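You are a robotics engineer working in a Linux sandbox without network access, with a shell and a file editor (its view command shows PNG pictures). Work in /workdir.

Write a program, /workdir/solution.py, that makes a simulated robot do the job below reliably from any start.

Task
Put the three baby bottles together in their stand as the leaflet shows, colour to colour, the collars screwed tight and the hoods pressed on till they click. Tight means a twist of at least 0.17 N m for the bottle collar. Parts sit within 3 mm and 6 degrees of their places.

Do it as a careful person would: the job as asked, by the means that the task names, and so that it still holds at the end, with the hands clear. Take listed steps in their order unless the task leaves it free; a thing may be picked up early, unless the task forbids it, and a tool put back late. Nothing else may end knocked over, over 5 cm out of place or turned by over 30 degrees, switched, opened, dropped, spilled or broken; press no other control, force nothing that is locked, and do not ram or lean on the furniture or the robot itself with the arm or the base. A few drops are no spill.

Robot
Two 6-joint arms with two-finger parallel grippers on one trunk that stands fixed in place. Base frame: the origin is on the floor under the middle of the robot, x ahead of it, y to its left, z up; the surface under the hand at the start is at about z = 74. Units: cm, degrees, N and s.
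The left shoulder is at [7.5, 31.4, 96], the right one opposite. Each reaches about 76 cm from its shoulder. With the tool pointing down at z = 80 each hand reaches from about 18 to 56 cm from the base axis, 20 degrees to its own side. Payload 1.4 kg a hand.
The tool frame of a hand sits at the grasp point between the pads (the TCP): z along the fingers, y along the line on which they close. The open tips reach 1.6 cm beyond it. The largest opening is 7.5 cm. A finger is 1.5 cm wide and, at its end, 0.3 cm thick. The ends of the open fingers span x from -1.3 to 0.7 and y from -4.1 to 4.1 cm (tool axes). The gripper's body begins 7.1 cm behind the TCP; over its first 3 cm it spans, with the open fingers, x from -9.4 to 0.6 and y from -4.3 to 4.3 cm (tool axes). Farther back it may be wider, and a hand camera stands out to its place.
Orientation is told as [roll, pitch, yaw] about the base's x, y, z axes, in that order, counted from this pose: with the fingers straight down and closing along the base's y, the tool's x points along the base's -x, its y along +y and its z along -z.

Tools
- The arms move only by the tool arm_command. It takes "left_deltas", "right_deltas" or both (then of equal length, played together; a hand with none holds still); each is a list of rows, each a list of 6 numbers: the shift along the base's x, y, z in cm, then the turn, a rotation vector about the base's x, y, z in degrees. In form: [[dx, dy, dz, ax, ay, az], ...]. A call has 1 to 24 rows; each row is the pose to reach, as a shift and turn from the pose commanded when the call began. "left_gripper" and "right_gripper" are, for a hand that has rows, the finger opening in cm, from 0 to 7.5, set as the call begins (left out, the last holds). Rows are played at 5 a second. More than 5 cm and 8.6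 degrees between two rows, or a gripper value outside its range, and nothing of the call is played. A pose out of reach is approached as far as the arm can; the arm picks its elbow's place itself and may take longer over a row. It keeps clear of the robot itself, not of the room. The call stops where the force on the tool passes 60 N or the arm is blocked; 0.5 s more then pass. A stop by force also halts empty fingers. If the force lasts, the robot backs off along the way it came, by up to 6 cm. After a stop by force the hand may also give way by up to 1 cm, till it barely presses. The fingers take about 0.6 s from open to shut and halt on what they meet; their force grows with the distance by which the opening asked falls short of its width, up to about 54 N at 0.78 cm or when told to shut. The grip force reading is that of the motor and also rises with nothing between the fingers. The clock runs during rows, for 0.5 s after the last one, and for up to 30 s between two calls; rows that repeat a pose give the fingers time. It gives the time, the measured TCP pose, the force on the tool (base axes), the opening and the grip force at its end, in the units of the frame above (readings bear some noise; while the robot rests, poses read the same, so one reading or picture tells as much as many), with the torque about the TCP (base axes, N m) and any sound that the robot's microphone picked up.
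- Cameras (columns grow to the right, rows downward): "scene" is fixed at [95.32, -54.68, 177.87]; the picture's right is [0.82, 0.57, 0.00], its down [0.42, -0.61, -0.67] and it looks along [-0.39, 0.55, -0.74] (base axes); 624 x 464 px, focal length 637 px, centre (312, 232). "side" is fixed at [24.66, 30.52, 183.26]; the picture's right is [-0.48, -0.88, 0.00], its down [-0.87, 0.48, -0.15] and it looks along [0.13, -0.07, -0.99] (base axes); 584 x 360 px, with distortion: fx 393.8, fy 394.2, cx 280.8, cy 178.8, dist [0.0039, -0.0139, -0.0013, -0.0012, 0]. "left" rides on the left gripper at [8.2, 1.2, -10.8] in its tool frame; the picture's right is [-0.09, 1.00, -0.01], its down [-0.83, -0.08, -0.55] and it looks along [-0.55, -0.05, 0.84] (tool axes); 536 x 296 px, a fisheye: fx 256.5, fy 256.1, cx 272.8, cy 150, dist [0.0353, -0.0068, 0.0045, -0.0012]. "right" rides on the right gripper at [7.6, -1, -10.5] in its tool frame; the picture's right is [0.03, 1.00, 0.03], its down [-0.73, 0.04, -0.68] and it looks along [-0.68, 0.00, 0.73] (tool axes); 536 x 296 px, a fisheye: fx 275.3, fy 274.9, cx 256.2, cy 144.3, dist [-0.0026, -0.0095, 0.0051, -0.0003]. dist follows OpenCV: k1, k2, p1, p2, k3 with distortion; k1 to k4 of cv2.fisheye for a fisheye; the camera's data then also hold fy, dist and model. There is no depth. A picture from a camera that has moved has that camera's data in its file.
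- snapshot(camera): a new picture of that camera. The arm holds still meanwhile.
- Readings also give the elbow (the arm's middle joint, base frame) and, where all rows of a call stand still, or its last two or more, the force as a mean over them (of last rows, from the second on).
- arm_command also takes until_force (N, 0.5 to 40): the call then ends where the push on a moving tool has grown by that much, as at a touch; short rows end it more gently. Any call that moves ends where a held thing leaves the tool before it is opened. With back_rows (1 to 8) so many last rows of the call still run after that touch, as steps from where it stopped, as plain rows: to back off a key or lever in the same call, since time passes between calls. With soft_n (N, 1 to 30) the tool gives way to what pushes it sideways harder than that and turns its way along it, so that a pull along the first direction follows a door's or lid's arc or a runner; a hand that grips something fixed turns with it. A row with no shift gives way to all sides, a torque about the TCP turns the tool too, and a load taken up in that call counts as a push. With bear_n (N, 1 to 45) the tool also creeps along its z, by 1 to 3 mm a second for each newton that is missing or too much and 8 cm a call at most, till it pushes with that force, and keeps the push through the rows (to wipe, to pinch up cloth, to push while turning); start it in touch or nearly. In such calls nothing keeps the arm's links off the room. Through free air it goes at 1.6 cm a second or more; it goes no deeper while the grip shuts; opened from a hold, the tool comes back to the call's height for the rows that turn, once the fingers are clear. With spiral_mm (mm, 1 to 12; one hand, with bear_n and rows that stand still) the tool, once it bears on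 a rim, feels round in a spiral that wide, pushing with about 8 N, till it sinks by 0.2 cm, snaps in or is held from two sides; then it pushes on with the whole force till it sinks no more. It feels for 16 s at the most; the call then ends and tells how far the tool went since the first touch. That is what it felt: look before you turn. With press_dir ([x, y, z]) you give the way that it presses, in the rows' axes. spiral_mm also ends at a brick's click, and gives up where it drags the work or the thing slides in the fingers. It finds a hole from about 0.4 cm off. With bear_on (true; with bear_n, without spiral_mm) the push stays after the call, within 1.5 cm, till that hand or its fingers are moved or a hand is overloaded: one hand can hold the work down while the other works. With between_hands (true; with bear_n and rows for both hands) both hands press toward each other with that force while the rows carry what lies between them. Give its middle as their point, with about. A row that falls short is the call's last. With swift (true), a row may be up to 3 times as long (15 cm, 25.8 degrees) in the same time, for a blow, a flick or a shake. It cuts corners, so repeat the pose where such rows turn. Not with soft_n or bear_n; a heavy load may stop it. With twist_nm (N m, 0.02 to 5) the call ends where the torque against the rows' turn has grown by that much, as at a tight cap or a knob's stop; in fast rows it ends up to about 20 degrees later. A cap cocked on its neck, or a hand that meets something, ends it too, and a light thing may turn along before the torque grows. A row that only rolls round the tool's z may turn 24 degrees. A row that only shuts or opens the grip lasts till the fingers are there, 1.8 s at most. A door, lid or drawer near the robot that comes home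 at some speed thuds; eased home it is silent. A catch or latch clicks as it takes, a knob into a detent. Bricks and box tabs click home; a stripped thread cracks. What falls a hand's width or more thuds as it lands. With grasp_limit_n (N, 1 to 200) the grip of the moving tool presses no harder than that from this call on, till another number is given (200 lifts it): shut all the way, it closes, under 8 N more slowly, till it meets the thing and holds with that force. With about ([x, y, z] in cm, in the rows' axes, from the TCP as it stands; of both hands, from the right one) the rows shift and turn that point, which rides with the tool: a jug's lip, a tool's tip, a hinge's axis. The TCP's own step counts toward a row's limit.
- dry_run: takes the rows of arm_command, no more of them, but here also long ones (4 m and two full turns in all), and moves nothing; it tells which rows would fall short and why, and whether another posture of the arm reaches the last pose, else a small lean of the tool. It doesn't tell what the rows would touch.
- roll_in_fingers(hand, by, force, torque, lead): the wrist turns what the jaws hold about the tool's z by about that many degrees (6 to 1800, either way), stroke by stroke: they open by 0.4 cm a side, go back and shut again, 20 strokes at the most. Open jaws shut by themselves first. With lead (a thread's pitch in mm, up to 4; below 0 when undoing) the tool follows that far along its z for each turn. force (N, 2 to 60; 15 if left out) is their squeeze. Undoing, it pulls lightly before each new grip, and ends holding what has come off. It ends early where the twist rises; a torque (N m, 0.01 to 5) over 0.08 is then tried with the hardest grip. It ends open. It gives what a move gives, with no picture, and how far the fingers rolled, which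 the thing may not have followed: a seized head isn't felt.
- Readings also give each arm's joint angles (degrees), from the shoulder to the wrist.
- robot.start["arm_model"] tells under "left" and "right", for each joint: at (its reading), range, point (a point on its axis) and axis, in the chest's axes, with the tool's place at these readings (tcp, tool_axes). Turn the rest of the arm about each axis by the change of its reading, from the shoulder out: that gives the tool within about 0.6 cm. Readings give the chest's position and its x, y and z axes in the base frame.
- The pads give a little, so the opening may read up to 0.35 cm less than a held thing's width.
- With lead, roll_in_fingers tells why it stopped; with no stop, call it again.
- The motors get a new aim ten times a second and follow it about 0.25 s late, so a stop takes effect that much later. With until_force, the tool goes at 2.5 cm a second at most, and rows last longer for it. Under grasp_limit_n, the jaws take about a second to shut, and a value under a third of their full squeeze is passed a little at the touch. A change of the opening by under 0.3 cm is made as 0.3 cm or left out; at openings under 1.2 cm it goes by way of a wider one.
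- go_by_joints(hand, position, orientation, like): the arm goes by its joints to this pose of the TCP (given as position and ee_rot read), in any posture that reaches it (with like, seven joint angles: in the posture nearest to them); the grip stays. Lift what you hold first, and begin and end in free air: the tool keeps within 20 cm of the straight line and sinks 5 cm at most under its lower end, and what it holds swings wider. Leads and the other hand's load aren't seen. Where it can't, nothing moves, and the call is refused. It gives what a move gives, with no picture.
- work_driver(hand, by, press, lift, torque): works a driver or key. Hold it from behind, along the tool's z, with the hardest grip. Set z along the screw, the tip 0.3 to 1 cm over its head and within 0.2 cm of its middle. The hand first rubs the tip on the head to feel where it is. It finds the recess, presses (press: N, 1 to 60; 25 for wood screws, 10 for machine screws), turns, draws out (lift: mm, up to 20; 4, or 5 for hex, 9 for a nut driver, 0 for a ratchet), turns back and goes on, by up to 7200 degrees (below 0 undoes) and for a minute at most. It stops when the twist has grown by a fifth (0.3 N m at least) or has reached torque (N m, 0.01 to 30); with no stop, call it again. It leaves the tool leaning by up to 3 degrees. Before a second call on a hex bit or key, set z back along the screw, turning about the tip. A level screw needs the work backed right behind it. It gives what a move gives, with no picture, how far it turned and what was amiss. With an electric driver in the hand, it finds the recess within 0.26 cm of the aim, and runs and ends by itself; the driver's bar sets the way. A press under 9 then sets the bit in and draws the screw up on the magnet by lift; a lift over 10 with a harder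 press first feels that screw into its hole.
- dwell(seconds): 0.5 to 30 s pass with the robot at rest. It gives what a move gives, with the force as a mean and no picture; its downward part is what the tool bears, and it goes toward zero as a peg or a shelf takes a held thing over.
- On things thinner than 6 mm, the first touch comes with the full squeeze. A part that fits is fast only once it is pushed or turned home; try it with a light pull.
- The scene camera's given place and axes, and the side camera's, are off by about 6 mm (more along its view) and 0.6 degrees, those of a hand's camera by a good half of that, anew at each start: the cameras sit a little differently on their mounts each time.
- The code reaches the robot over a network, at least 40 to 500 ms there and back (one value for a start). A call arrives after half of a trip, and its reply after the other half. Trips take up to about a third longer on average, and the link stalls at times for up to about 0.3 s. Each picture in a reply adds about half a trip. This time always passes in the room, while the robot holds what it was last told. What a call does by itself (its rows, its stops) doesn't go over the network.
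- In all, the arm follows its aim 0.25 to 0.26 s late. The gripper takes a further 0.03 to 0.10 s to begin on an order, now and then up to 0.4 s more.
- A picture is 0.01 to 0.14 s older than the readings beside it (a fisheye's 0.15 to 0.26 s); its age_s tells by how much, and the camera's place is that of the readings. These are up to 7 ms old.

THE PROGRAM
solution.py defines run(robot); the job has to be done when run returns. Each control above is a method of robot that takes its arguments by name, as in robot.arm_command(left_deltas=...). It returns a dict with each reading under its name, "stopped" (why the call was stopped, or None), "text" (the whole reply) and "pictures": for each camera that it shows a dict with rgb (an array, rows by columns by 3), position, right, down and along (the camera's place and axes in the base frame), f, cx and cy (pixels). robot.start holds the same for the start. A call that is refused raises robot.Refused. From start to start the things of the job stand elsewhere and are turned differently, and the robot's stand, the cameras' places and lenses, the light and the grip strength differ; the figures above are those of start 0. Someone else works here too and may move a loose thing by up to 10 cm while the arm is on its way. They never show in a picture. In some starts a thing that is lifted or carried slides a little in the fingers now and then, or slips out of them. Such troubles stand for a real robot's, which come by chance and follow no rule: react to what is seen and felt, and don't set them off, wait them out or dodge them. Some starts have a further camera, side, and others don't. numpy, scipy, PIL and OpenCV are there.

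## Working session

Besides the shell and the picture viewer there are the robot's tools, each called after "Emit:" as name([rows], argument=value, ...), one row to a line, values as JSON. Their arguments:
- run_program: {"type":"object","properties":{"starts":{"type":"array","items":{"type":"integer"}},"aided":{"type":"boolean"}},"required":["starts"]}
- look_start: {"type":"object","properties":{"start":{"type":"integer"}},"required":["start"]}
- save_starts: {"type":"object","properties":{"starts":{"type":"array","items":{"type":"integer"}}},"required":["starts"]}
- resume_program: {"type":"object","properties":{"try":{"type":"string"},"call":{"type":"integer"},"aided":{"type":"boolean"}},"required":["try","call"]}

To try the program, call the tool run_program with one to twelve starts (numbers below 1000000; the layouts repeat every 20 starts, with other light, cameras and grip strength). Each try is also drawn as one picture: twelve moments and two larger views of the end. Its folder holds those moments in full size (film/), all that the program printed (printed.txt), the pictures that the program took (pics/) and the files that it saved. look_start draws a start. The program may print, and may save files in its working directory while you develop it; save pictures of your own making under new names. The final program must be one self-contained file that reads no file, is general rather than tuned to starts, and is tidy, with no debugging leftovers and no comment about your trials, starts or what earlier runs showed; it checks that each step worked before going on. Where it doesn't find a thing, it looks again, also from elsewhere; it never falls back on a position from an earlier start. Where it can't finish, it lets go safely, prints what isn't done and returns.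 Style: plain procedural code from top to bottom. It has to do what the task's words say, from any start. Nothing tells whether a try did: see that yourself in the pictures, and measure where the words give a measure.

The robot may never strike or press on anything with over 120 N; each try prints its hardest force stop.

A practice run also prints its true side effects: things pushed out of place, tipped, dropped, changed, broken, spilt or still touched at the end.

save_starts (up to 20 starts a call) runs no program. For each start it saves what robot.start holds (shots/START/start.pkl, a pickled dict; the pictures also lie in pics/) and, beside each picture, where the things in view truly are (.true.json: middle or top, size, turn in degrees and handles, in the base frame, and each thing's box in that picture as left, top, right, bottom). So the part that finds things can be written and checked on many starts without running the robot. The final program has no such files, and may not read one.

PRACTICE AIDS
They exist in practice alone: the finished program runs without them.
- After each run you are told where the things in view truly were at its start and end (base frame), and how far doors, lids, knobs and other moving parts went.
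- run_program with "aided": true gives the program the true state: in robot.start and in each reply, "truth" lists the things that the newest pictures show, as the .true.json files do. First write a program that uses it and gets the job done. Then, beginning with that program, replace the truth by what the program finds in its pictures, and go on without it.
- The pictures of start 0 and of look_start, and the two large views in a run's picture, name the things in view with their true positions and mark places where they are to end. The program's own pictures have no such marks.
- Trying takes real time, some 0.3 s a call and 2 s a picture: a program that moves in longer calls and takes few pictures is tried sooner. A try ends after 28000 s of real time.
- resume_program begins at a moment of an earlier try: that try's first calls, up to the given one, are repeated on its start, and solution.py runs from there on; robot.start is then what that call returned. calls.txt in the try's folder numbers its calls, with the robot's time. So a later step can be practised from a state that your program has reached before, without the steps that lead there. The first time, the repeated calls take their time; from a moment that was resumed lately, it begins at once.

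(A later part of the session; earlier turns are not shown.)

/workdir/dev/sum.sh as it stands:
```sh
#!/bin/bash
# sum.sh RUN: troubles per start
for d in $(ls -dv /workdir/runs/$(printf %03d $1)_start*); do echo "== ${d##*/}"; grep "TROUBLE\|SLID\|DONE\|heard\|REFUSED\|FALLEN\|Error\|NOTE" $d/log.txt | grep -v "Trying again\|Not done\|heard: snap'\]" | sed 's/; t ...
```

```bash
cd /workdir && cat src/g_work.py
```

```text
# ================================================================ taking and setting down

def name(thing):
    return "the %s %s" % (thing["colour"], thing["kind"])


def the_stand():
    return next(thing for thing in THINGS if thing["kind"] == "stand")


def placed_parts():
    return [thing for stack in STACKS.values() for thing in stack]


def loose_parts():
    return [thing for thing in THINGS if thing["kind"] != "stand" and not among(thing, placed_parts())]


def rides(thing):
    """Whether a part is on a bottle, and so goes wherever that goes."""
    return thing["kind"] != "bottle" and among(thing, placed_parts())


def lost_things():
    return [thing for thing in THINGS if not thing["shown"] and not rides(thing)]


def seat(colour, kind):
    """Where a part belongs: over the hole of that colour, in line with the parts already there."""
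    stand = the_stand()
    hole = stand["at"] + stand["axes"][:, 0] * stand["holes"][colour]
    below = [thing for thing in STACKS[colour] if not thing["holder"] and kind not in ("bottle", thing["kind"])]
    tops = [thing["at"] + thing["axes"][:, 2] * (SEAT["vent"] - SEAT[thing["kind"]]) for thing in below]
    centre = hole if not tops else np.mean(tops[1:], axis=0) if kind == "collar" else tops[-1]
    return np.r_[centre[:2], SEAT[kind]]


def over_seat(thing):
    return world_pose(thing)[0][2] - SEAT[thing["kind"]]


def restack(colour):
    """Take the parts of a hole to stand upright in it again, wherever its play has left them."""
    stack, hole = STACKS[colour], seat(colour, "bottle")
    for thing in stack:
        raised_by = max(0, 0.42 - thing.get("turned", THREAD) * THREAD_LEAD)
        put_thing(thing, np.r_[hole[:2], SEAT[thing["kind"]] + raised_by], np.eye(3),
                  [0.05, 0.05, 0.12 if raised_by else 0.05, 0.008, 0.008, 0])
    loosen(stack, hole, [0.13, 0.13, 0.02, 0.006, 0.006, 0])
    loosen([the_stand()] + placed_parts(), the_stand()["at"], [0.05, 0.05, 0, 0, 0, 0.003])


def note_grip(hand, thing):
    """From now on a part rides with the hand, whose jaws have centred it."""
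    grip = grip_of(thing, hand_pose(hand))
    along = grip["axes"][:, 2]
    put_thing(thing, grip["at"] * [1, 0, 1], swing(along, unit(along * [1, 0, 1])) @ grip["axes"],
              [0.1, 0.08, 0.1, 0.012, 0.02, 0.012], hand)
    thing["usual"] = 0.75
    if thing["kind"] in SOFT:
        thing.update(squash=np.clip((jaw_width(hand) + 0.08) / GRIP[thing["kind"]][1], 0.65, 0.97), softness=0.05)


def take_hold(hand, thing, yaw, pitch):
    """From close by: put the open jaws around a part and shut them on it."""
    _, width, _, force = GRIP[thing["kind"]]
    go(hand, *grasp_pose(thing, yaw, pitch), speed=1.5)
    look(hand)
    if thing["seen"] is False and not thing.get("crooked"):
        raise Trouble("%s is not between the jaws" % name(thing))
    settle(hand, *grasp_pose(thing, yaw, pitch), 0.15)
    set_jaws(hand, 0, force)
    thing["crooked"] = False
    if not 0.5 * width < jaw_width(hand) < width + 0.4:
        raise Trouble("the jaws did not shut on %s" % name(thing))
    note_grip(hand, thing)
    if not still_held(hand, thing):
        thing.update(holder=None, shown=False)
        raise Trouble("%s is not in the jaws" % name(thing))


def still_held(hand, thing):
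    """Look at what the hand holds, and find it anew if it has slid in the fingers."""
    if jaw_width(hand) < EMPTY:
        return False
    loosen(held_by(hand), PAD, [0.01, 0.01, 0.03, 0.002, 0.005, 0], grip_axes(thing))
    shot = look(hand)
    there = (thing["seen"] and thing["match"] > thing["usual"] - 0.1) or find_in_hand(shot, thing) or thing["seen"]
    thing["usual"] = thing["match"]
    return there


def leave_crooked(thing, colour):
    """Take a part to lie somehow on its place, from where it has to be picked up again."""
    put_thing(thing, seat(colour, thing["kind"]) + 0.3 * UP, np.eye(3), [0.2, 0.2, 0.2, 0.01, 0.01, 0])
    thing["crooked"] = True


def check_hold(hand, thing):
    """Make sure that a part is still held. If it has slipped out, it is lost, or it lies on the place below."""
    if still_held(hand, thing) or jaw_width(hand) > EMPTY:
        return
    for each in held_by(hand):
        at = world_pose(each)[0]
        each.update(holder=None, shown=False)
        for colour in [] if rides(each) else COLOURS:
            if np.linalg.norm((at - seat(colour, "bottle"))[:2]) < 1.3:
                leave_crooked(each, colour)
    raise Trouble("%s has slipped out" % name(thing))


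def reach_for(hand, thing, yaw, pitch):
    """Go to a part, see that it and its neighbours are still there, and take hold of it."""
    park(OTHER[hand])
    thing["grasp_yaws"].append(yaw)
    point, axes = grasp_pose(thing, yaw, pitch)
    back = (6.5 if thing["kind"] == "bottle" else 4.5) * unit(UP - axes[:, 2])
    ARM[hand]["open"] = GRIP[thing["kind"]][2]
    travel(hand, point + back, axes, ARM[hand]["open"])
    look(hand)
    for other in [] if thing.get("crooked") else [thing] + loose_parts():
        if other["seen"] is False and np.linalg.norm(other["at"] - thing["at"]) < 16:
            raise Trouble("%s is not where it was" % name(other))
    point, axes = grasp_pose(thing, yaw, pitch)
    settle(hand, point + back, axes, 0.35)
    take_hold(hand, thing, yaw, pitch)


def pick(hand, thing, yaw, pitch):
    reach_for(hand, thing, yaw, pitch)
    rise(hand, lift_height(thing))
    check_hold(hand, thing)
    thing["grasp_yaws"] = []


def put_down(hand, thing):
    """Stand the held part on a free spot of the table that the left hand reaches with ease."""
    spots = np.array([[x, y, 0.0] for x in range(29, 48, 2) for y in range(-16, 32, 2)])
    free = distances(hand, spots + UP)
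    costs = (np.maximum(np.linalg.norm((spots - SHOULDER["left"])[:, :2], axis=1) - 44, 0) / 3
             + np.maximum(7 - free, 0) + np.linalg.norm(spots - world_pose(thing)[0], axis=1) / 30)
    choices = []
    for k in [k for k in np.argsort(costs) if free[k] > 3.8][:30]:
        yaws, hand_costs = yaw_costs(hand, thing, spots[k], lift_height(thing))
        choices.append((costs[k] + hand_costs.min(), k, yaws[hand_costs.argmin()]))
    for cost, k, yaw in sorted(choices):
        if cost < np.inf and easy_to_take(["left"], {**thing, "at": spots[k], "axes": np.eye(3)}, 22):
            break
    else:
        raise Trouble("there is no free spot for %s" % name(thing))
    travel(hand, *carry_pose(thing, spots[k] + 2.5 * UP, yaw))
    check_hold(hand, thing)
    go(hand, *carry_pose(thing, spots[k], yaw), speed=1.0)
    at = world_pose(thing)[0]
    set_jaws(hand, GRIP[thing["kind"]][2])
    put_thing(thing, at * [1, 1, 0], np.eye(3), [0.2, 0.2, 0.01, 0.002, 0.002, 0])
    rise(hand, lift_height(thing))
    look(hand)


def bring_nearer(thing):
    choices = [(*grasp, hand) for hand in HANDS for grasp in grasps(hand, thing, 54)]
    if not choices:
        raise Trouble("%s is out of reach" % name(thing))
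    _, yaw, pitch, hand = min(choices)
    pick(hand, thing, yaw, pitch)
    put_down(hand, thing)


def clear_behind_stand():
    """Bring nearer the small parts that the bottles would be in the way of."""
    for thing in THINGS:
        if thing["shown"] and thing["kind"] in ("teat", "collar", "hood") and not easy_to_take(HANDS, thing, 46):
            bring_nearer(thing)


def seat_yaws(thing, grip, colour):
    """The left hand's yaws and their costs for putting a part in its place in this grip."""
    return yaw_costs("left", grip, seat(colour, thing["kind"]), WAY_DOWN[thing["kind"]][0], STACKS[colour] + [thing])


def fetch(thing, colour):
    """Get a part into the left hand, in a grip with which it can go to its place."""
    kind = thing["kind"]
    if not thing["shown"]:
        raise Trouble("%s cannot be found" % name(thing))
    if thing["holder"] == "left" and seat_yaws(thing, thing, colour)[1].min() < np.inf:
        return
    if thing["holder"]:
        put_down(thing["holder"], thing)
    for _ in range(3):
        choices = []
        for cost, yaw, pitch in grasps("left", thing, MOST_PITCH[kind]):
            yaws, costs = seat_yaws(thing, grip_of(thing, grasp_pose(thing, yaw, pitch)), colour)
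            if kind == "collar":
                cost += 3 * max(0, 1.6 - np.ptp(widest_sweep(yaws, costs)))
            choices.append((cost + costs.min(), yaw, pitch))
        cost, yaw, pitch = min(choices, default=(np.inf, 0, 0))
        if cost < np.inf:
            return pick("left", thing, yaw, pitch)
        bring_nearer(thing)
    raise Trouble("%s cannot be brought within reach" % name(thing))


def lower(thing, colour):
    """Carry the left hand's part over its place and bring it down, lining it up on the way."""
    kind = thing["kind"]
    first, entered, last = WAY_DOWN[kind]
    yaws, costs = seat_yaws(thing, thing, colour)
    if costs.min() == np.inf:
        raise Trouble("%s cannot go to its place in this grip" % name(thing))
    yaw = yaws[np.argmin(costs + 0.6 * tried(yaws, thing["seat_yaws"]))]
    ahead = ASIDE[len(thing["seat_yaws"]) % len(ASIDE)]
    thing["seat_yaws"].append(yaw)

    def pose(height):
        return carry_pose(thing, seat(colour, kind) + about(2, yaw) @ [ahead, 0, height], yaw)

    if kind != "bottle":
        restack(colour)
    travel("left", *pose(first))
    check_hold("left", thing)
    if not placed_parts() and the_stand()["match"] < 0.7 and len(thing["seat_yaws"]) < 3:
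        the_stand()["shown"] = False
        raise Trouble("the stand is not where it was")
    settle("left", *pose(first), 0.25, thing["at"])
    go("left", *swung_up("left", *pose(entered + 0.3), 0.8), speed=1.2)
    for count in range(4):
        check_hold("left", thing)
        point, axes = swung_up("left", *pose(entered), 0.8)
        if count and np.linalg.norm((point + axes @ thing["at"] - world_pose(thing)[0]) * [1, 1, 0.5]) < 0.12:
            break
        settle("left", point, axes, 0.08, thing["at"])
    try:
        if kind == "teat":
            set_jaws("left", ROUND_TEAT)
        settle("left", *pose(entered), 0.11, thing["at"], SHOULDER_ONLY)
    except Trouble:
        if kind != "teat":  # held so lightly, a teat may drop the last few millimetres
            raise
    if last < entered:
        go("left", *pose(last), speed=0.7)
    if kind in ("bottle", "vent"):
        check_hold("left", thing)
        check_down(thing)


def check_down(thing):
    """If the left hand's part has met a rim on its way down, take it up again."""
    if over_seat(thing) > STUCK[thing["kind"]]:
        rise("left", WAY_DOWN[thing["kind"]][0] - over_seat(thing))
        raise Trouble("%s does not go down" % name(thing))


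def let_go(thing, colour):
    """Open the left hand on a part that is in its place."""
    set_jaws("left", GRIP[thing["kind"]][2])
    if not among(thing, STACKS[colour]):
        STACKS[colour].append(thing)
    restack(colour)


def check_seated(thing, colour):
    """Rise from a part that was let go, and see whether it sits as it should; if not, it counts as loose again."""
    top = STACKS[colour][-1]
    for height in (min(lift_height(thing) + 1, 6.5), 1.5, -3):
        rise("left", height)
        loosen([top], top["at"], [0.1, 0.1, 0.05, 0.04, 0.04, 0])
        look("left")
        sits = (top["seen"] and np.abs(top["at"] - seat(colour, top["kind"])).max() < 0.4
                and top["axes"][2, 2] > np.cos(np.radians(7)))
        restack(colour)
        if sits:
            thing["seat_yaws"] = []
            return
    if thing is top:
        STACKS[colour].pop()
        leave_crooked(thing, colour)
    raise Trouble("%s does not sit in its place" % name(thing))


# ================================================================ collars and hoods

def stroke(collar, colour):
    """Turn the held collar clockwise as far as the hand can, bearing down on it. Gives the yaw to start from again."""
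    at = np.r_[seat(colour, "collar")[:2], world_pose(collar)[0][2]]
    low, high = widest_sweep(*yaw_costs("left", collar, at, 0, STACKS[colour]))
    path = [joints_for("left", *carry_pose(collar, at, yaw)) for yaw in np.arange(hand_yaw("left"), low, -np.radians(6))]
    path = list(itertools.takewhile(lambda q: q is not None, path))
    play_aims("left", in_rows("left", [bearing_down("left", q, 8) for q in path], 2.0))
    press("left", 0)
    collar["turned"] += 6 * len(path)
    return high


def start_thread(collar, colour):
    """Bring the held collar onto its bottle and turn it till it has sunk over the neck."""
    collar["turned"] = 0
    lower(collar, colour)
    high = stroke(collar, colour)
    check_down(collar)
    STACKS[colour].append(collar)
    return high


def screw_down(collar, colour, high):
    """Run the held collar down its thread, stroke by stroke, till the bottle turns with it."""
    for _ in range(18):
        if collar["turned"] > THREAD:
            return
        at, pitch = np.r_[seat(colour, "collar")[:2], world_pose(collar)[0][2]], grip_pitch(collar)
        back = [joints_for("left", *carry_pose(collar, at, yaw)) for yaw in np.arange(hand_yaw("left"), high, np.radians(7))]
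        let_go(collar, colour)
        follow("left", [q for q in back if q is not None])
        take_hold("left", collar, high, pitch)
        high = stroke(collar, colour)
    raise Trouble("%s does not take its thread" % name(collar))


def brace_pose(foot):
    """The right hand's pose, level, with its jaws deep around a bottle whose foot is here."""
    axes = tool_axes(bearing("right", foot), np.pi / 2)
    return foot + 3.5 * UP + 0.3 * axes[:, 2], axes


def meeting_place(bottle):
    """Where both hands can work on the bottle in the left one: its foot, and the left hand's sweep."""
    points, choices = hand_points("right", 7.5), []
    for foot in map(np.array, itertools.product(range(26, 42, 3), range(6, 34, 4), (10.0, 13.0, 16.0))):
        point, axes = brace_pose(foot)
        cost = sum(pose_cost("right", (point - back * axes[:, 2], axes), 0, points, held_by("left")) for back in (0, 7))
        if cost < np.inf and distances("left", foot[None])[0] > 5:
            choices.append((cost + np.linalg.norm(foot - [30, 20, 10]) / 10, len(choices), foot))
    for _, _, foot in sorted(choices):
        low, high = widest_sweep(*yaw_costs("left", bottle, foot, 0))
        if high - low > 1.0:
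            return foot, low, high
    raise Trouble("there is no room for both hands at %s" % name(bottle))


def twist(bottle, low):
    """Turn the left hand about the bottle in short steps. True once the twist is that of a tight collar."""
    point, axes = hand_pose("left")
    centre, along = world_pose(bottle)
    angle, most, felt = 0, hand_yaw("left") - low, 0
    while angle < most:
        angle += np.radians(3.5 if felt < 0.25 else 1.2)
        spin = turn(-angle * along[:, 2])
        q = joints_for("left", centre + spin @ (point - centre), spin @ axes)
        if q is None:
            break
        play_aims("left", in_rows("left", [q] * 3, 2.0))
        felt = wrench("left")[5]
        if felt > TIGHT:
            take_reading(LINK["robot"].dwell(seconds=1.0))
            if wrench("left")[5] > TIGHT - 0.08:
                return True
    return False


def lift_by_collar(collar, colour):
    """Lift a bottle out of its hole by the collar that the left hand holds."""
    stack = STACKS[colour]
    for thing in stack[:3]:
        put_thing(thing, collar["at"] + collar["axes"][:, 2] * (SEAT[thing["kind"]] - SEAT["collar"]),
                  collar["axes"], [0.03, 0.03, 0.05, 0.003, 0.003, 0.003], "left")
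    loosen(stack, PAD, [0.03, 0.03, 0.03, 0.02, 0.02, 0.02])
    DONE.discard(("bottle", colour))
    rise("left", WAY_DOWN["bottle"][0])
    check_hold("left", collar)
    if not still_held("left", stack[0]):
        stack.pop()
        restack(colour)
        DONE.add(("bottle", colour))
        raise Trouble("%s has not taken its thread" % name(collar))


def tighten(collar, colour):
    """The bottle spins in its hole, so the right hand holds it in the air against the left one's twist."""
    bottle = STACKS[colour][0]
    foot, low, high = meeting_place(bottle)
    travel("left", *carry_pose(bottle, foot, high))
    check_hold("left", bottle)
    go("left", *carry_pose(bottle, foot, high), within=0.2, lever=bottle["at"])
    point, axes = brace_pose(world_pose(bottle)[0])
    travel("right", point - 7 * axes[:, 2], axes, 7.5)
    settle("right", point - 7 * axes[:, 2], axes, 0.2)
    try:
        go("right", point, axes, speed=1.5, within=0.15)
        for _ in range(7):
            set_jaws("right", 0, 35)
            if not 3.9 < jaw_width("right") < 5.4:
                raise Trouble("the right hand did not shut on %s" % name(bottle))
            tight = twist(bottle, low)
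            press("left", 0)
            if tight:
                DONE.add(("collar", colour))
                return
            set_jaws("right", 7.5)
            back = [joints_for("left", *carry_pose(bottle, foot, yaw)) for yaw in np.arange(hand_yaw("left"), high, 0.12)]
            follow("left", [q for q in back if q is not None])
        raise Trouble("%s did not come tight" % name(collar))
    finally:
        set_jaws("right", 7.5)
        go("right", point - 7 * axes[:, 2], axes, speed=2.0)
        park("right")
        loosen(STACKS[colour], PAD, [0.05, 0.03, 0.05, 0.02, 0.03, 0.02])


def press_till_click(forces, clicks):
    for force in forces:
        if LINK["clicks"] == clicks:
            press("left", force)
    press("left", 0)


def press_home(hood, colour, clicks):
    """Press on the hood's top with the fingertips, harder and harder, till it clicks."""
    top, tip, points = hood["at"] + PROFILE["hood"][-1, 1] * UP, np.array([0.5, 0, FINGER[0, 0]]), hand_points("left", 2.0)
    poses = [(top - axes @ tip, axes) for axes in
             (tool_axes(bearing("left", top), pitch) for pitch in np.radians(np.arange(10, 50, 4)))]
    costs = [pose_cost("left", pose, 2, points, STACKS[colour]) + k / 3 for k, pose in enumerate(poses)]
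    point, axes = poses[np.argmin(costs)]
    travel("left", point + 1.2 * UP, axes)
    set_jaws("left", 2.0)
    go("left", point + 0.3 * UP, axes, within=0.12)
    press_till_click((4, 8, 13, 18, 24, 30, 36, 42, 48, 54), clicks)
    go("left", point + 2 * UP, axes, speed=1.0)
    set_jaws("left", GRIP["hood"][2])
    restack(colour)
    if LINK["clicks"] == clicks:
        raise Trouble("%s did not click" % name(hood))
```

```bash
cd /workdir && cat src/h_job.py; cat dev/hooks.py dev/run_dev.py
```

```text
# ================================================================ the job

def survey():
    """Pictures of the table from the high poses of both hands, swung a little differently each time."""
    aside = (0, 7, -7, 3, -3, 10, -10)[LINK["surveys"] % 7]
    LINK["surveys"] += 1
    shots = []
    for hand in HANDS:
        park(OTHER[hand])
        for swivel, *rest in SURVEY[hand]:
            pose = high_pose(hand, swivel + aside, *rest)
            if joints_for(hand, *pose) is not None:
                travel(hand, *pose, None if held_by(hand) else 7.5)
                shots.append(take_shot(hand))
    return shots


def find_all():
    """Look over the table till the place of every thing is known, three times at the most."""
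    if not placed_parts():
        the_stand()["shown"] = False
    for _ in range(3):
        shots = survey()
        for thing, votes in zip(THINGS, review(shots)):
            if votes <= 0 and among(thing, loose_parts()) and not thing["holder"]:
                thing["shown"] = False
        find_lost(shots)
        if not lost_things():
            return
    if not the_stand()["shown"]:
        raise Trouble("the stand cannot be found")


def next_part(kind, colour):
    """The part of that kind for a bottle; of the teats, which are all alike, the one at hand or the nearest."""
    fitting = [thing for thing in STACKS[colour] + loose_parts() if thing["kind"] == kind and thing["colour"] in (colour, "tan")]
    return min(fitting, key=lambda thing: (not among(thing, STACKS[colour]), not thing["holder"], not thing.get("crooked"),
                                           np.linalg.norm(thing["at"] - SHOULDER["left"])))


def fit_collar(collar, colour):
    if among(collar, STACKS[colour]):
        _, _, pitch = min(grasps("left", collar, MOST_PITCH["collar"], STACKS[colour]), default=(0, 0, 0.5))
        grip = grip_of(collar, grasp_pose(collar, 0, pitch))
        reach_for("left", collar, widest_sweep(*seat_yaws(collar, grip, colour))[1], pitch)
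        high = stroke(collar, colour)
    else:
        fetch(collar, colour)
        high = start_thread(collar, colour)
    screw_down(collar, colour, high)
    lift_by_collar(collar, colour)
    tighten(collar, colour)


def fit_part(kind, colour):
    """Do one of the leaflet's steps for one bottle, from wherever an earlier go at it has left off."""
    thing, clicks = next_part(kind, colour), LINK["clicks"]
    if kind == "collar":
        return fit_collar(thing, colour)
    if kind != "hood" or not among(thing, STACKS[colour]):
        fetch(thing, colour)
        lower(thing, colour)
        if kind == "hood":
            press_till_click((3, 7, 12, 17, 22), clicks)
            if LINK["clicks"] == clicks:
                check_down(thing)
        let_go(thing, colour)
        check_seated(thing, colour)
    if kind == "hood" and LINK["clicks"] == clicks:
        press_home(thing, colour, clicks)
    DONE.add((kind, colour))


def free_hands():
    """See what the hands hold, and get the empty ones open and up."""
    for hand in HANDS:
        if held_by(hand):
            check_hold(hand, held_by(hand)[0])
        elif hand_pose(hand)[0][2] < 21:
            set_jaws(hand, ARM[hand]["open"])
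            travel(hand, *raised(hand, hand_pose(hand), 22, 0))


def steps_left():
    return [(kind, colour) for kind in SEAT for colour in COLOURS if (kind, colour) not in DONE]


def work():
    """Go on with the job from the present state of things."""
    free_hands()
    if not the_stand()["shown"] or not any(thing["holder"] or thing.get("crooked") for thing in THINGS):
        find_all()
    for hand in HANDS:
        if held_by(hand) and not among(next_part(*steps_left()[0]), held_by(hand)):
            put_down(hand, held_by(hand)[0])
    if not placed_parts() and not any(thing["holder"] for thing in THINGS):
        clear_behind_stand()
    while steps_left():
        fit_part(*steps_left()[0])


def withdraw():
    """Set down whatever is still held, and take both hands clear."""
    for hand in HANDS:
        try:
            for thing in held_by(hand)[:1]:
                put_down(hand, next((each for each in held_by(hand) if each["kind"] == "bottle"), thing))
            park(hand)
        except Trouble as trouble:
            print("The %s hand is not clear: %s." % (hand, trouble))


def run(robot):
    begin(robot)
    for hand in HANDS:
        observe_fingers(take_shot(hand))
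    failed = []
    while steps_left() and failed.count(steps_left()[0]) < 7:
        try:
            work()
        except (Trouble, robot.Refused) as trouble:
            print("Trying again: %s." % trouble)
            failed += steps_left()[:1]
    withdraw()
    for kind, colour in steps_left():
        print("Not done: the %s of the %s bottle." % (kind, colour))
# ---------------- dev hooks
import pickle, time, os, traceback, copy, builtins
np.set_printoptions(precision=2,suppress=True,linewidth=200)
KIND={'bottle collar':'collar','bottle hood':'hood','latex teat':'teat','vent tube':'vent','vented baby bottle':'bottle','bottle stand':'stand'}
MID={'collar':1.05,'hood':2.42,'teat':1.9,'vent':-3.6,'bottle':6.1,'stand':1.7}
DEV=dict(n=0,tape=[],depth=0,truth=None,t0=time.time())
def log(*a):
    with open('log.txt','a') as f: builtins.print('[%d %.0f]'%(DEV['n'],LINK['now']['t'] if 'now' in LINK else 0)+' '*DEV['depth'],*a,file=f)
def extra(S):
    return [l for l in S['text'].split('\n') if not any(l.startswith(k) for k in ('t:','left_','right_','chest','left joints','right joints'))]
def slim(r):
    r=dict(r); r['pictures']={c:{k:v for k,v in p.items() if k!='rgb'} for c,p in (r.get('pictures') or {}).items()}; return r
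class Tap:
    def __init__(s,r): s._r=r; s.start=r.start; s.Refused=r.Refused; DEV['truth']=r.start.get('truth') or DEV['truth']; DEV.setdefault('z0',([t['foot_top_z'][0] for t in r.start.get('truth') or [] if t['name']=='bottle stand']+[74])[0]); DEV['tape'].append(('start',{},slim(r.start),DEV['n']))
    def __getattr__(s,name):
        def f(**k):
            try: r=getattr(s._r,name)(**k)
            except s.Refused as e: log('   !! REFUSED',name,e); DEV['tape'].append((name,k,None,DEV['n'])); raise
            DEV['n']+=1
            DEV['tape'].append((name,k,slim(r),DEV['n']))
            if r.get('truth'): DEV['truth']=r['truth']
            if name!='snapshot' and (r.get('stopped') or extra(r)): log('   !!',name,extra(r))
            return r
        return f
def save(): pickle.dump(DEV['tape'],open('tape.pkl','wb'))
def checkpoint():
    os.makedirs('ck',exist_ok=True); DEV['done']=set(DONE); pickle.dump((ARM,THINGS,BELIEF,BOXES,STACKS,{k:slim(v) if k=='now' else v for k,v in LINK.items() if k!='robot'},{k:v for k,v in DEV.items() if k not in('tape','t0')}),open('ck/%d.pkl'%DEV['n'],'wb'))
def restore(blob,robot):
    A,Th,B,X,S,L,D=pickle.loads(blob); ARM.update(A); THINGS.extend(Th); BELIEF.update(B); BOXES.update(X); STACKS.update(S); LINK.update(L); DEV.update(D); DEV['depth']=0; DONE.update(D.get('done',()))
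    for t in THINGS:
        if 'squash' not in t: s=t.get('gripped') and t['kind'] in SOFT; t.update(squash=.87 if s else 1,softness=.05 if s else 1e-4)
    for t in THINGS: t.setdefault('grasp_yaws',[]); t.setdefault('seat_yaws',[])
    LINK.setdefault('surveys',1); LINK['robot']=Tap(robot); LINK['now']=robot.start if 't' in robot.start else LINK['now']
def tv(th):
    L=[t for t in DEV['truth'] or [] if KIND.get(t['name'])==th['kind']]
    if not L: return None
    a,A=world_pose(th); m=a+A[:,2]*MID[th['kind']]+DEV['z0']*UP; t=min(L,key=lambda t:np.linalg.norm(np.array(t['centre'])-m)); return t,m-t['centre']
def short(th): return th['colour'][0]+th['kind'][:3]
def tr(th):
    a,A=world_pose(th); x=tv(th); s='%s at %s tilt %.1f'%(short(th),a,np.degrees(np.arccos(min(1,A[2,2]))))
    if x: s+=' err %s truetilt %d'%(x[1],x[0]['tilt'])
    if th['holder']: s+=' inhand %s %.1f'%(th['at'],np.degrees(grip_pitch(th)))
    return s
def state(h):
    p,R=hand_pose(h); n=LINK['now']
    return '%s tcp %s F %s M %s w %.2f g %.1f'%(h,p,n[h+'_force'],n[h+'_moment'],n[h+'_gripper_width'],n[h+'_grip_force'])
def overlay(shot,tag='',sc=2,write=True):
    im=cv2.resize(shot['rgb'][...,::-1],None,fx=sc,fy=sc,interpolation=cv2.INTER_CUBIC); S=in_sight(shot,THINGS)
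    for th,o,a in S:
        if unit(o+2*a[:,2])[2]<.3: continue
        for u in project(shot,visible_edges(shot,th,o,a,S)[0]): cv2.circle(im,tuple(np.round((u+.5)*sc-.5).astype(int)),1,{True:(0,0,255),False:(255,0,255),None:(255,255,0)}[th.get('seen')],-1)
    if write:
        os.makedirs('ov',exist_ok=True); cv2.imwrite('ov/%04d_%s%s.jpg'%(DEV['n'],shot['hand'],tag),im,[cv2.IMWRITE_JPEG_QUALITY,90])
    return im
def fmt(x):
    if isinstance(x,dict): return short(x) if 'colour' in x else '{}'
    if isinstance(x,float): return '%.2f'%x
    if isinstance(x,np.ndarray): return str(x) if x.ndim==1 else 'R'
    if isinstance(x,(tuple,list)): return '('+' '.join(map(fmt,x))+')'
    return str(x)
def trace(nm,after=None,ck=False):
    if nm not in globals(): return
    fn=globals()[nm]
    def f(*a,**k):
        if ck and not DEV.get('replay'): checkpoint(); save()
        log(nm,*map(fmt,a),'real %.0f cpu %.0f'%(time.time()-DEV['t0'],time.process_time()) if ck else ''); DEV['depth']+=1
        try:
            r=fn(*a,**k)
            if after: log('->',after(r,*a))
            return r
        except Trouble as e:
            if not getattr(e,'logged',0): e.logged=1; log('TROUBLE',e,*[tr(x) for x in a if isinstance(x,dict) and 'index' in x])
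            raise
        finally: DEV['depth']-=1
    globals()[nm]=f
_look=look
def look(hand,shot=None):
    s=_look(hand,shot)
    if DEV.get('overlay'): overlay(s)
    if any(t['shown'] for t in THINGS): log('look',hand[0],' '.join('%s:%s%.0f'%(short(t),{True:'',False:'X',None:'?'}[t['seen']],100*t['match']) for t in THINGS if t['seen'] is not None or t['match']),*['| '+tr(t) for t in held_by(hand)[:1]])
    return s
trace('fit_part',ck=True)
for nm in ('pick','put_down'): trace(nm,lambda r,h,t,*a:tr(t))
trace('take_hold',lambda r,h,t,*a:tr(t)+' '+state(h))
for nm in ('lower','screw_down','tighten','press_home'): trace(nm,lambda r,t,c,*a:tr(t)+' seat %s '%seat(c,t['kind'])+state('left')+' || '+' '.join('%s%s'%(short(x),tv(x)[1]) for x in STACKS[c] if tv(x)))
trace('check_seated',lambda r,t,c,*a:tr(t))
trace('twist',lambda r,*a:str(r)+state('left')+state('right'))
trace('meeting_place',lambda r,*a:fmt(r))
trace('survey')
trace('find_lost',lambda r,*a:' '.join('%s:%s'%(short(t),'%.1f'%np.linalg.norm(tv(t)[1]) if t['shown'] and tv(t) else '-' if t['shown'] else 'LOST') for t in THINGS))
_fih=find_in_hand
def find_in_hand(shot,thing):
    a,p,m=thing['at'].copy(),grip_pitch(thing),thing['match']; r=_fih(shot,thing)
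    log('SLID' if not r or np.abs(thing['at']-a).max()>.12 or abs(grip_pitch(thing)-p)>.03 else 'refit',r,'%.2f->%.2f'%(m,thing['match']),thing['at']-a,'%.1f'%np.degrees(grip_pitch(thing)-p),tr(thing)); return r
_settle=settle
def settle(hand,point,axes,within,lever=PAD,movable=1):
    def e(): p,R=hand_pose(hand); return p+R@lever-point-axes@lever
    e0,n=e(),DEV['n']; _settle(hand,point,axes,within,lever,movable)
    if DEV['n']>n: log('settle',within,DEV['n']-n,e0,e())
_run,_work=run,work
def run(robot):
  g=globals(); g['print']=lambda *a:log('NOTE',*a)
  try:
    if 'STATE' in g:
        import base64,zlib; keep={k:g[k] for k in('take_shot','observe_fingers','work')}
        def first():
            g.update(keep)
            if g.get('FRESH'): return work()
            while steps_left(): fit_part(*steps_left()[0])
        g.update(begin=lambda r:restore(zlib.decompress(base64.b64decode(STATE)),robot),take_shot=lambda h:0,observe_fingers=lambda s:0,work=first); _run(robot)
    else: _run(Tap(robot))
    log('DONE' if not steps_left() else 'NOTE unfinished','real %.0f'%(time.time()-DEV['t0']))
  except Exception: log(traceback.format_exc()[-900:])
  finally: save(); del g['print']
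```

```bash
cd /workdir && bash dev/sum.sh 30 200 14
```

```text
== 030_start40
[404 512]   TROUBLE the green bottle does not go down gbot at [41.99 38.37  4.74] tilt 0.5 err [-0.06  0.64  0.14] tt 1 inhand [ 2.18 -0.   12.75] 10.9
[811 1050]   SLID True 0.63->0.94 [ 0.09  0.01 -0.18] 1.5 phoo at [43.71 21.65 18.6 ] tilt 1.2 err [ 0.16  0.54 -0.08] tt 0 inhand [0.19 0.01 2.94] 10.8
[843 1088] DONE real 1744
== 030_start41
[200 328]   SLID True 0.49->0.80 [0.05 0.   0.2 ] -0.8 pven at [42.46 11.65 14.06] tilt 1.9 err [ 0.47  0.09 -0.04] tt 0 inhand [0.46 0.   2.15] 16.4
[714 1208]   SLID True 0.35->0.95 [ 0.09 -0.01  0.17] -2.3 yhoo at [45.58 19.82 17.81] tilt 1.7 err [ 0.51  0.14 -0.07] tt 1 inhand [1.41 0.01 2.9 ] 32.0
[781 1314] DONE real 2009
== 030_start42
[621 719]   TROUBLE the yellow bottle does not go down ybot at [44.83 17.    4.43] tilt 0.3 err [ 0.62 -0.23  0.13] tt 0 inhand [ 2.93 -0.03 12.28] 14.9
[827 990]   TROUBLE the yellow hood is not where it was yhoo at [32.73 -3.86  0.  ] tilt 0.0 err [-3.27  6.14  0.02] tt 0
[972 1165] DONE real 1804
== 030_start43
[371 498]   TROUBLE the green bottle does not go down gbot at [43.   28.56  4.24] tilt 0.2 err [ 0.8  -0.32  0.04] tt 0 inhand [ 2.35 -0.08 12.56] 12.3
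[386 510]   TROUBLE the green bottle does not go down gbot at [43.21 28.56  4.5 ] tilt 0.2 err [ 0.68 -0.24 -0.  ] tt 0 inhand [ 2.34 -0.08 12.59] 12.3
[413 533]   TROUBLE the green bottle does not go down gbot at [43.32 28.58  4.41] tilt 0.3 err [ 0.78 -0.42  0.01] tt 1 inhand [ 2.31 -0.06 12.62] 12.2
[437 558]    TROUBLE the yellow collar is not between the jaws ycol at [ 44.63 -19.67   0.01] tilt 0.2 err [ 0.33 -0.17  0.06] tt 0
[510 656]  TROUBLE the yellow collar does not go down
[526 673]  TROUBLE the yellow collar does not go down
[543 693]  TROUBLE the yellow collar does not go down
[560 710]  TROUBLE the yellow collar does not go down
[576 724]  TROUBLE the yellow collar does not go down
[604 753]  TROUBLE the yellow collar does not go down
[607 759]  TROUBLE the left arm fell short of a pose ycol at [30.81 25.87  5.94] tilt 0.5 err [ 0.52 -0.12  0.19] tt 1 inhand [0.63 0.01 1.68] 33.7
[607 759] NOTE The left hand is not clear: the left arm fell short of a pose.
[607 759] NOTE unfinished real 1288
== 030_start44
[318 346]  TROUBLE the green collar does not go down
[337 364]  TROUBLE the green collar does not go down
[360 383]  TROUBLE the green collar does not go down
[492 556]   TROUBLE the green bottle does not go down gbot at [49.37 37.22  4.02] tilt 1.9 err [ 0.78 -0.01  0.12] tt 2 inhand [ 7.18  0.1  10.55] 36.9
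[512 570]   TROUBLE the green bottle does not go down gbot at [49.4  37.51  4.02] tilt 1.0 err [0.8  0.06 0.12] tt 1 inhand [ 7.49 -0.04 10.28] 38.8
[551 599]   TROUBLE the green bottle does not go down gbot at [49.56 37.13  4.14] tilt 2.3 err [0.73 0.1  0.04] tt 3 inhand [ 7.75 -0.   10.09] 40.6
[810 947]   TROUBLE the pink bottle does not go down pbot at [45.99 20.78  4.93] tilt 1.0 err [0.88 0.07 0.02] tt 1 inhand [ 2.38 -0.   12.37] 11.5
[967 1122] DONE real 2030
== 030_start45
[45 86]   TROUBLE the green bottle is not where it was gbot at [36.13 44.42  0.  ] tilt 0.1 err [-0.17  0.23  0.  ] tt 0
[184 249]   SLID True 0.37->0.57 [ 0.25 -0.1  -0.07] 2.5 pbot at [41.49  4.35  1.68] tilt 1.6 err [-0.07 -0.34  0.08] tt 4 inhand [ 1.59 -0.36  8.54] 13.0
[220 292]   TROUBLE the yellow vent is not where it was yven at [48.65 47.28 10.11] tilt 0.0 err [-0.05 -0.02  0.11] tt 0
[671 900]   TROUBLE the yellow bottle does not go down ybot at [43.53 12.23  4.29] tilt 1.0 err [ 0.12 -0.34  0.29] tt 0 inhand [ 5.49 -0.   11.39] 27.3
[712 935]   TROUBLE the yellow bottle does not go down ybot at [43.22 12.27  4.33] tilt 0.7 err [ 0.05 -0.41  0.23] tt 0 inhand [ 5.54 -0.02 11.37] 27.6
[1014 1342] DONE real 2143
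== 030_start46
[141 180]   SLID True 0.38->0.91 [ 0.18 -0.    0.32] -0.4 gven at [53.22 27.54 22.02] tilt 0.4 err [0.4  0.22 0.02] tt 1 inhand [ 0.8  -0.01  2.21] 28.9
[326 388]  TROUBLE the green collar does not go down
[611 771]   TROUBLE the pink collar is not where it was pcol at [38.92  1.9  -0.  ] tilt 0.0 err [-5.28 -0.    0.05] tt 0
[892 1148] DONE real 1698
== 030_start47
[347 422]  TROUBLE the green collar does not go down
[373 448]  TROUBLE the green collar does not go down
[399 473]  TROUBLE the green collar does not go down
[431 505]  TROUBLE the green collar does not go down
[433 505]      !! arm_command ['heard: thud']
[962 1262] DONE real 2070
== 030_start48
[681 919]   SLID True 0.45->0.72 [ 0.47 -0.   -0.31] 11.4 ghoo at [48.63 30.54 14.24] tilt 10.8 err [-0.51 -0.64  0.12] tt 2 inhand [ 0.69 -0.01  2.63] 22.9
[743 993]   TROUBLE the pink hood is not where it was yhoo at [38.83  2.04 -0.  ] tilt 0.0 err [-0.57 -0.56  0.02] tt 0
[828 1108]   SLID True 0.43->0.82 [ 0.32  0.03 -0.23] 6.6 phoo at [47.67 13.95 13.93] tilt 6.2 err [-0.59 -0.66 -0.07] tt 1 inhand [0.7  0.02 2.59] 20.9
[850 1133] DONE real 1762
== 030_start49
[86 142]   SLID True 0.71->0.86 [ 0.43 -0.04 -0.04] 3.1 gbot at [50.13 22.43  1.48] tilt 3.2 err [-0.52 -0.58 -0.03] tt 3 inhand [ 1.66 -0.07  8.44] 13.8
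[100 166]   SLID True 0.37->0.82 [-0.64 -0.02  0.16] -4.8 ybot at [47.13 14.43  4.91] tilt 4.5 err [-0.4  -0.47 -0.01] tt 5 inhand [ 0.64 -0.    8.9 ] 5.1
[298 430]   TROUBLE the tan teat is not where it was ttea at [ 55.91 -14.53   0.02] tilt 0.4 err [ 5.82 -3.31  0.02] tt 0
[931 1434] DONE real 2075
```

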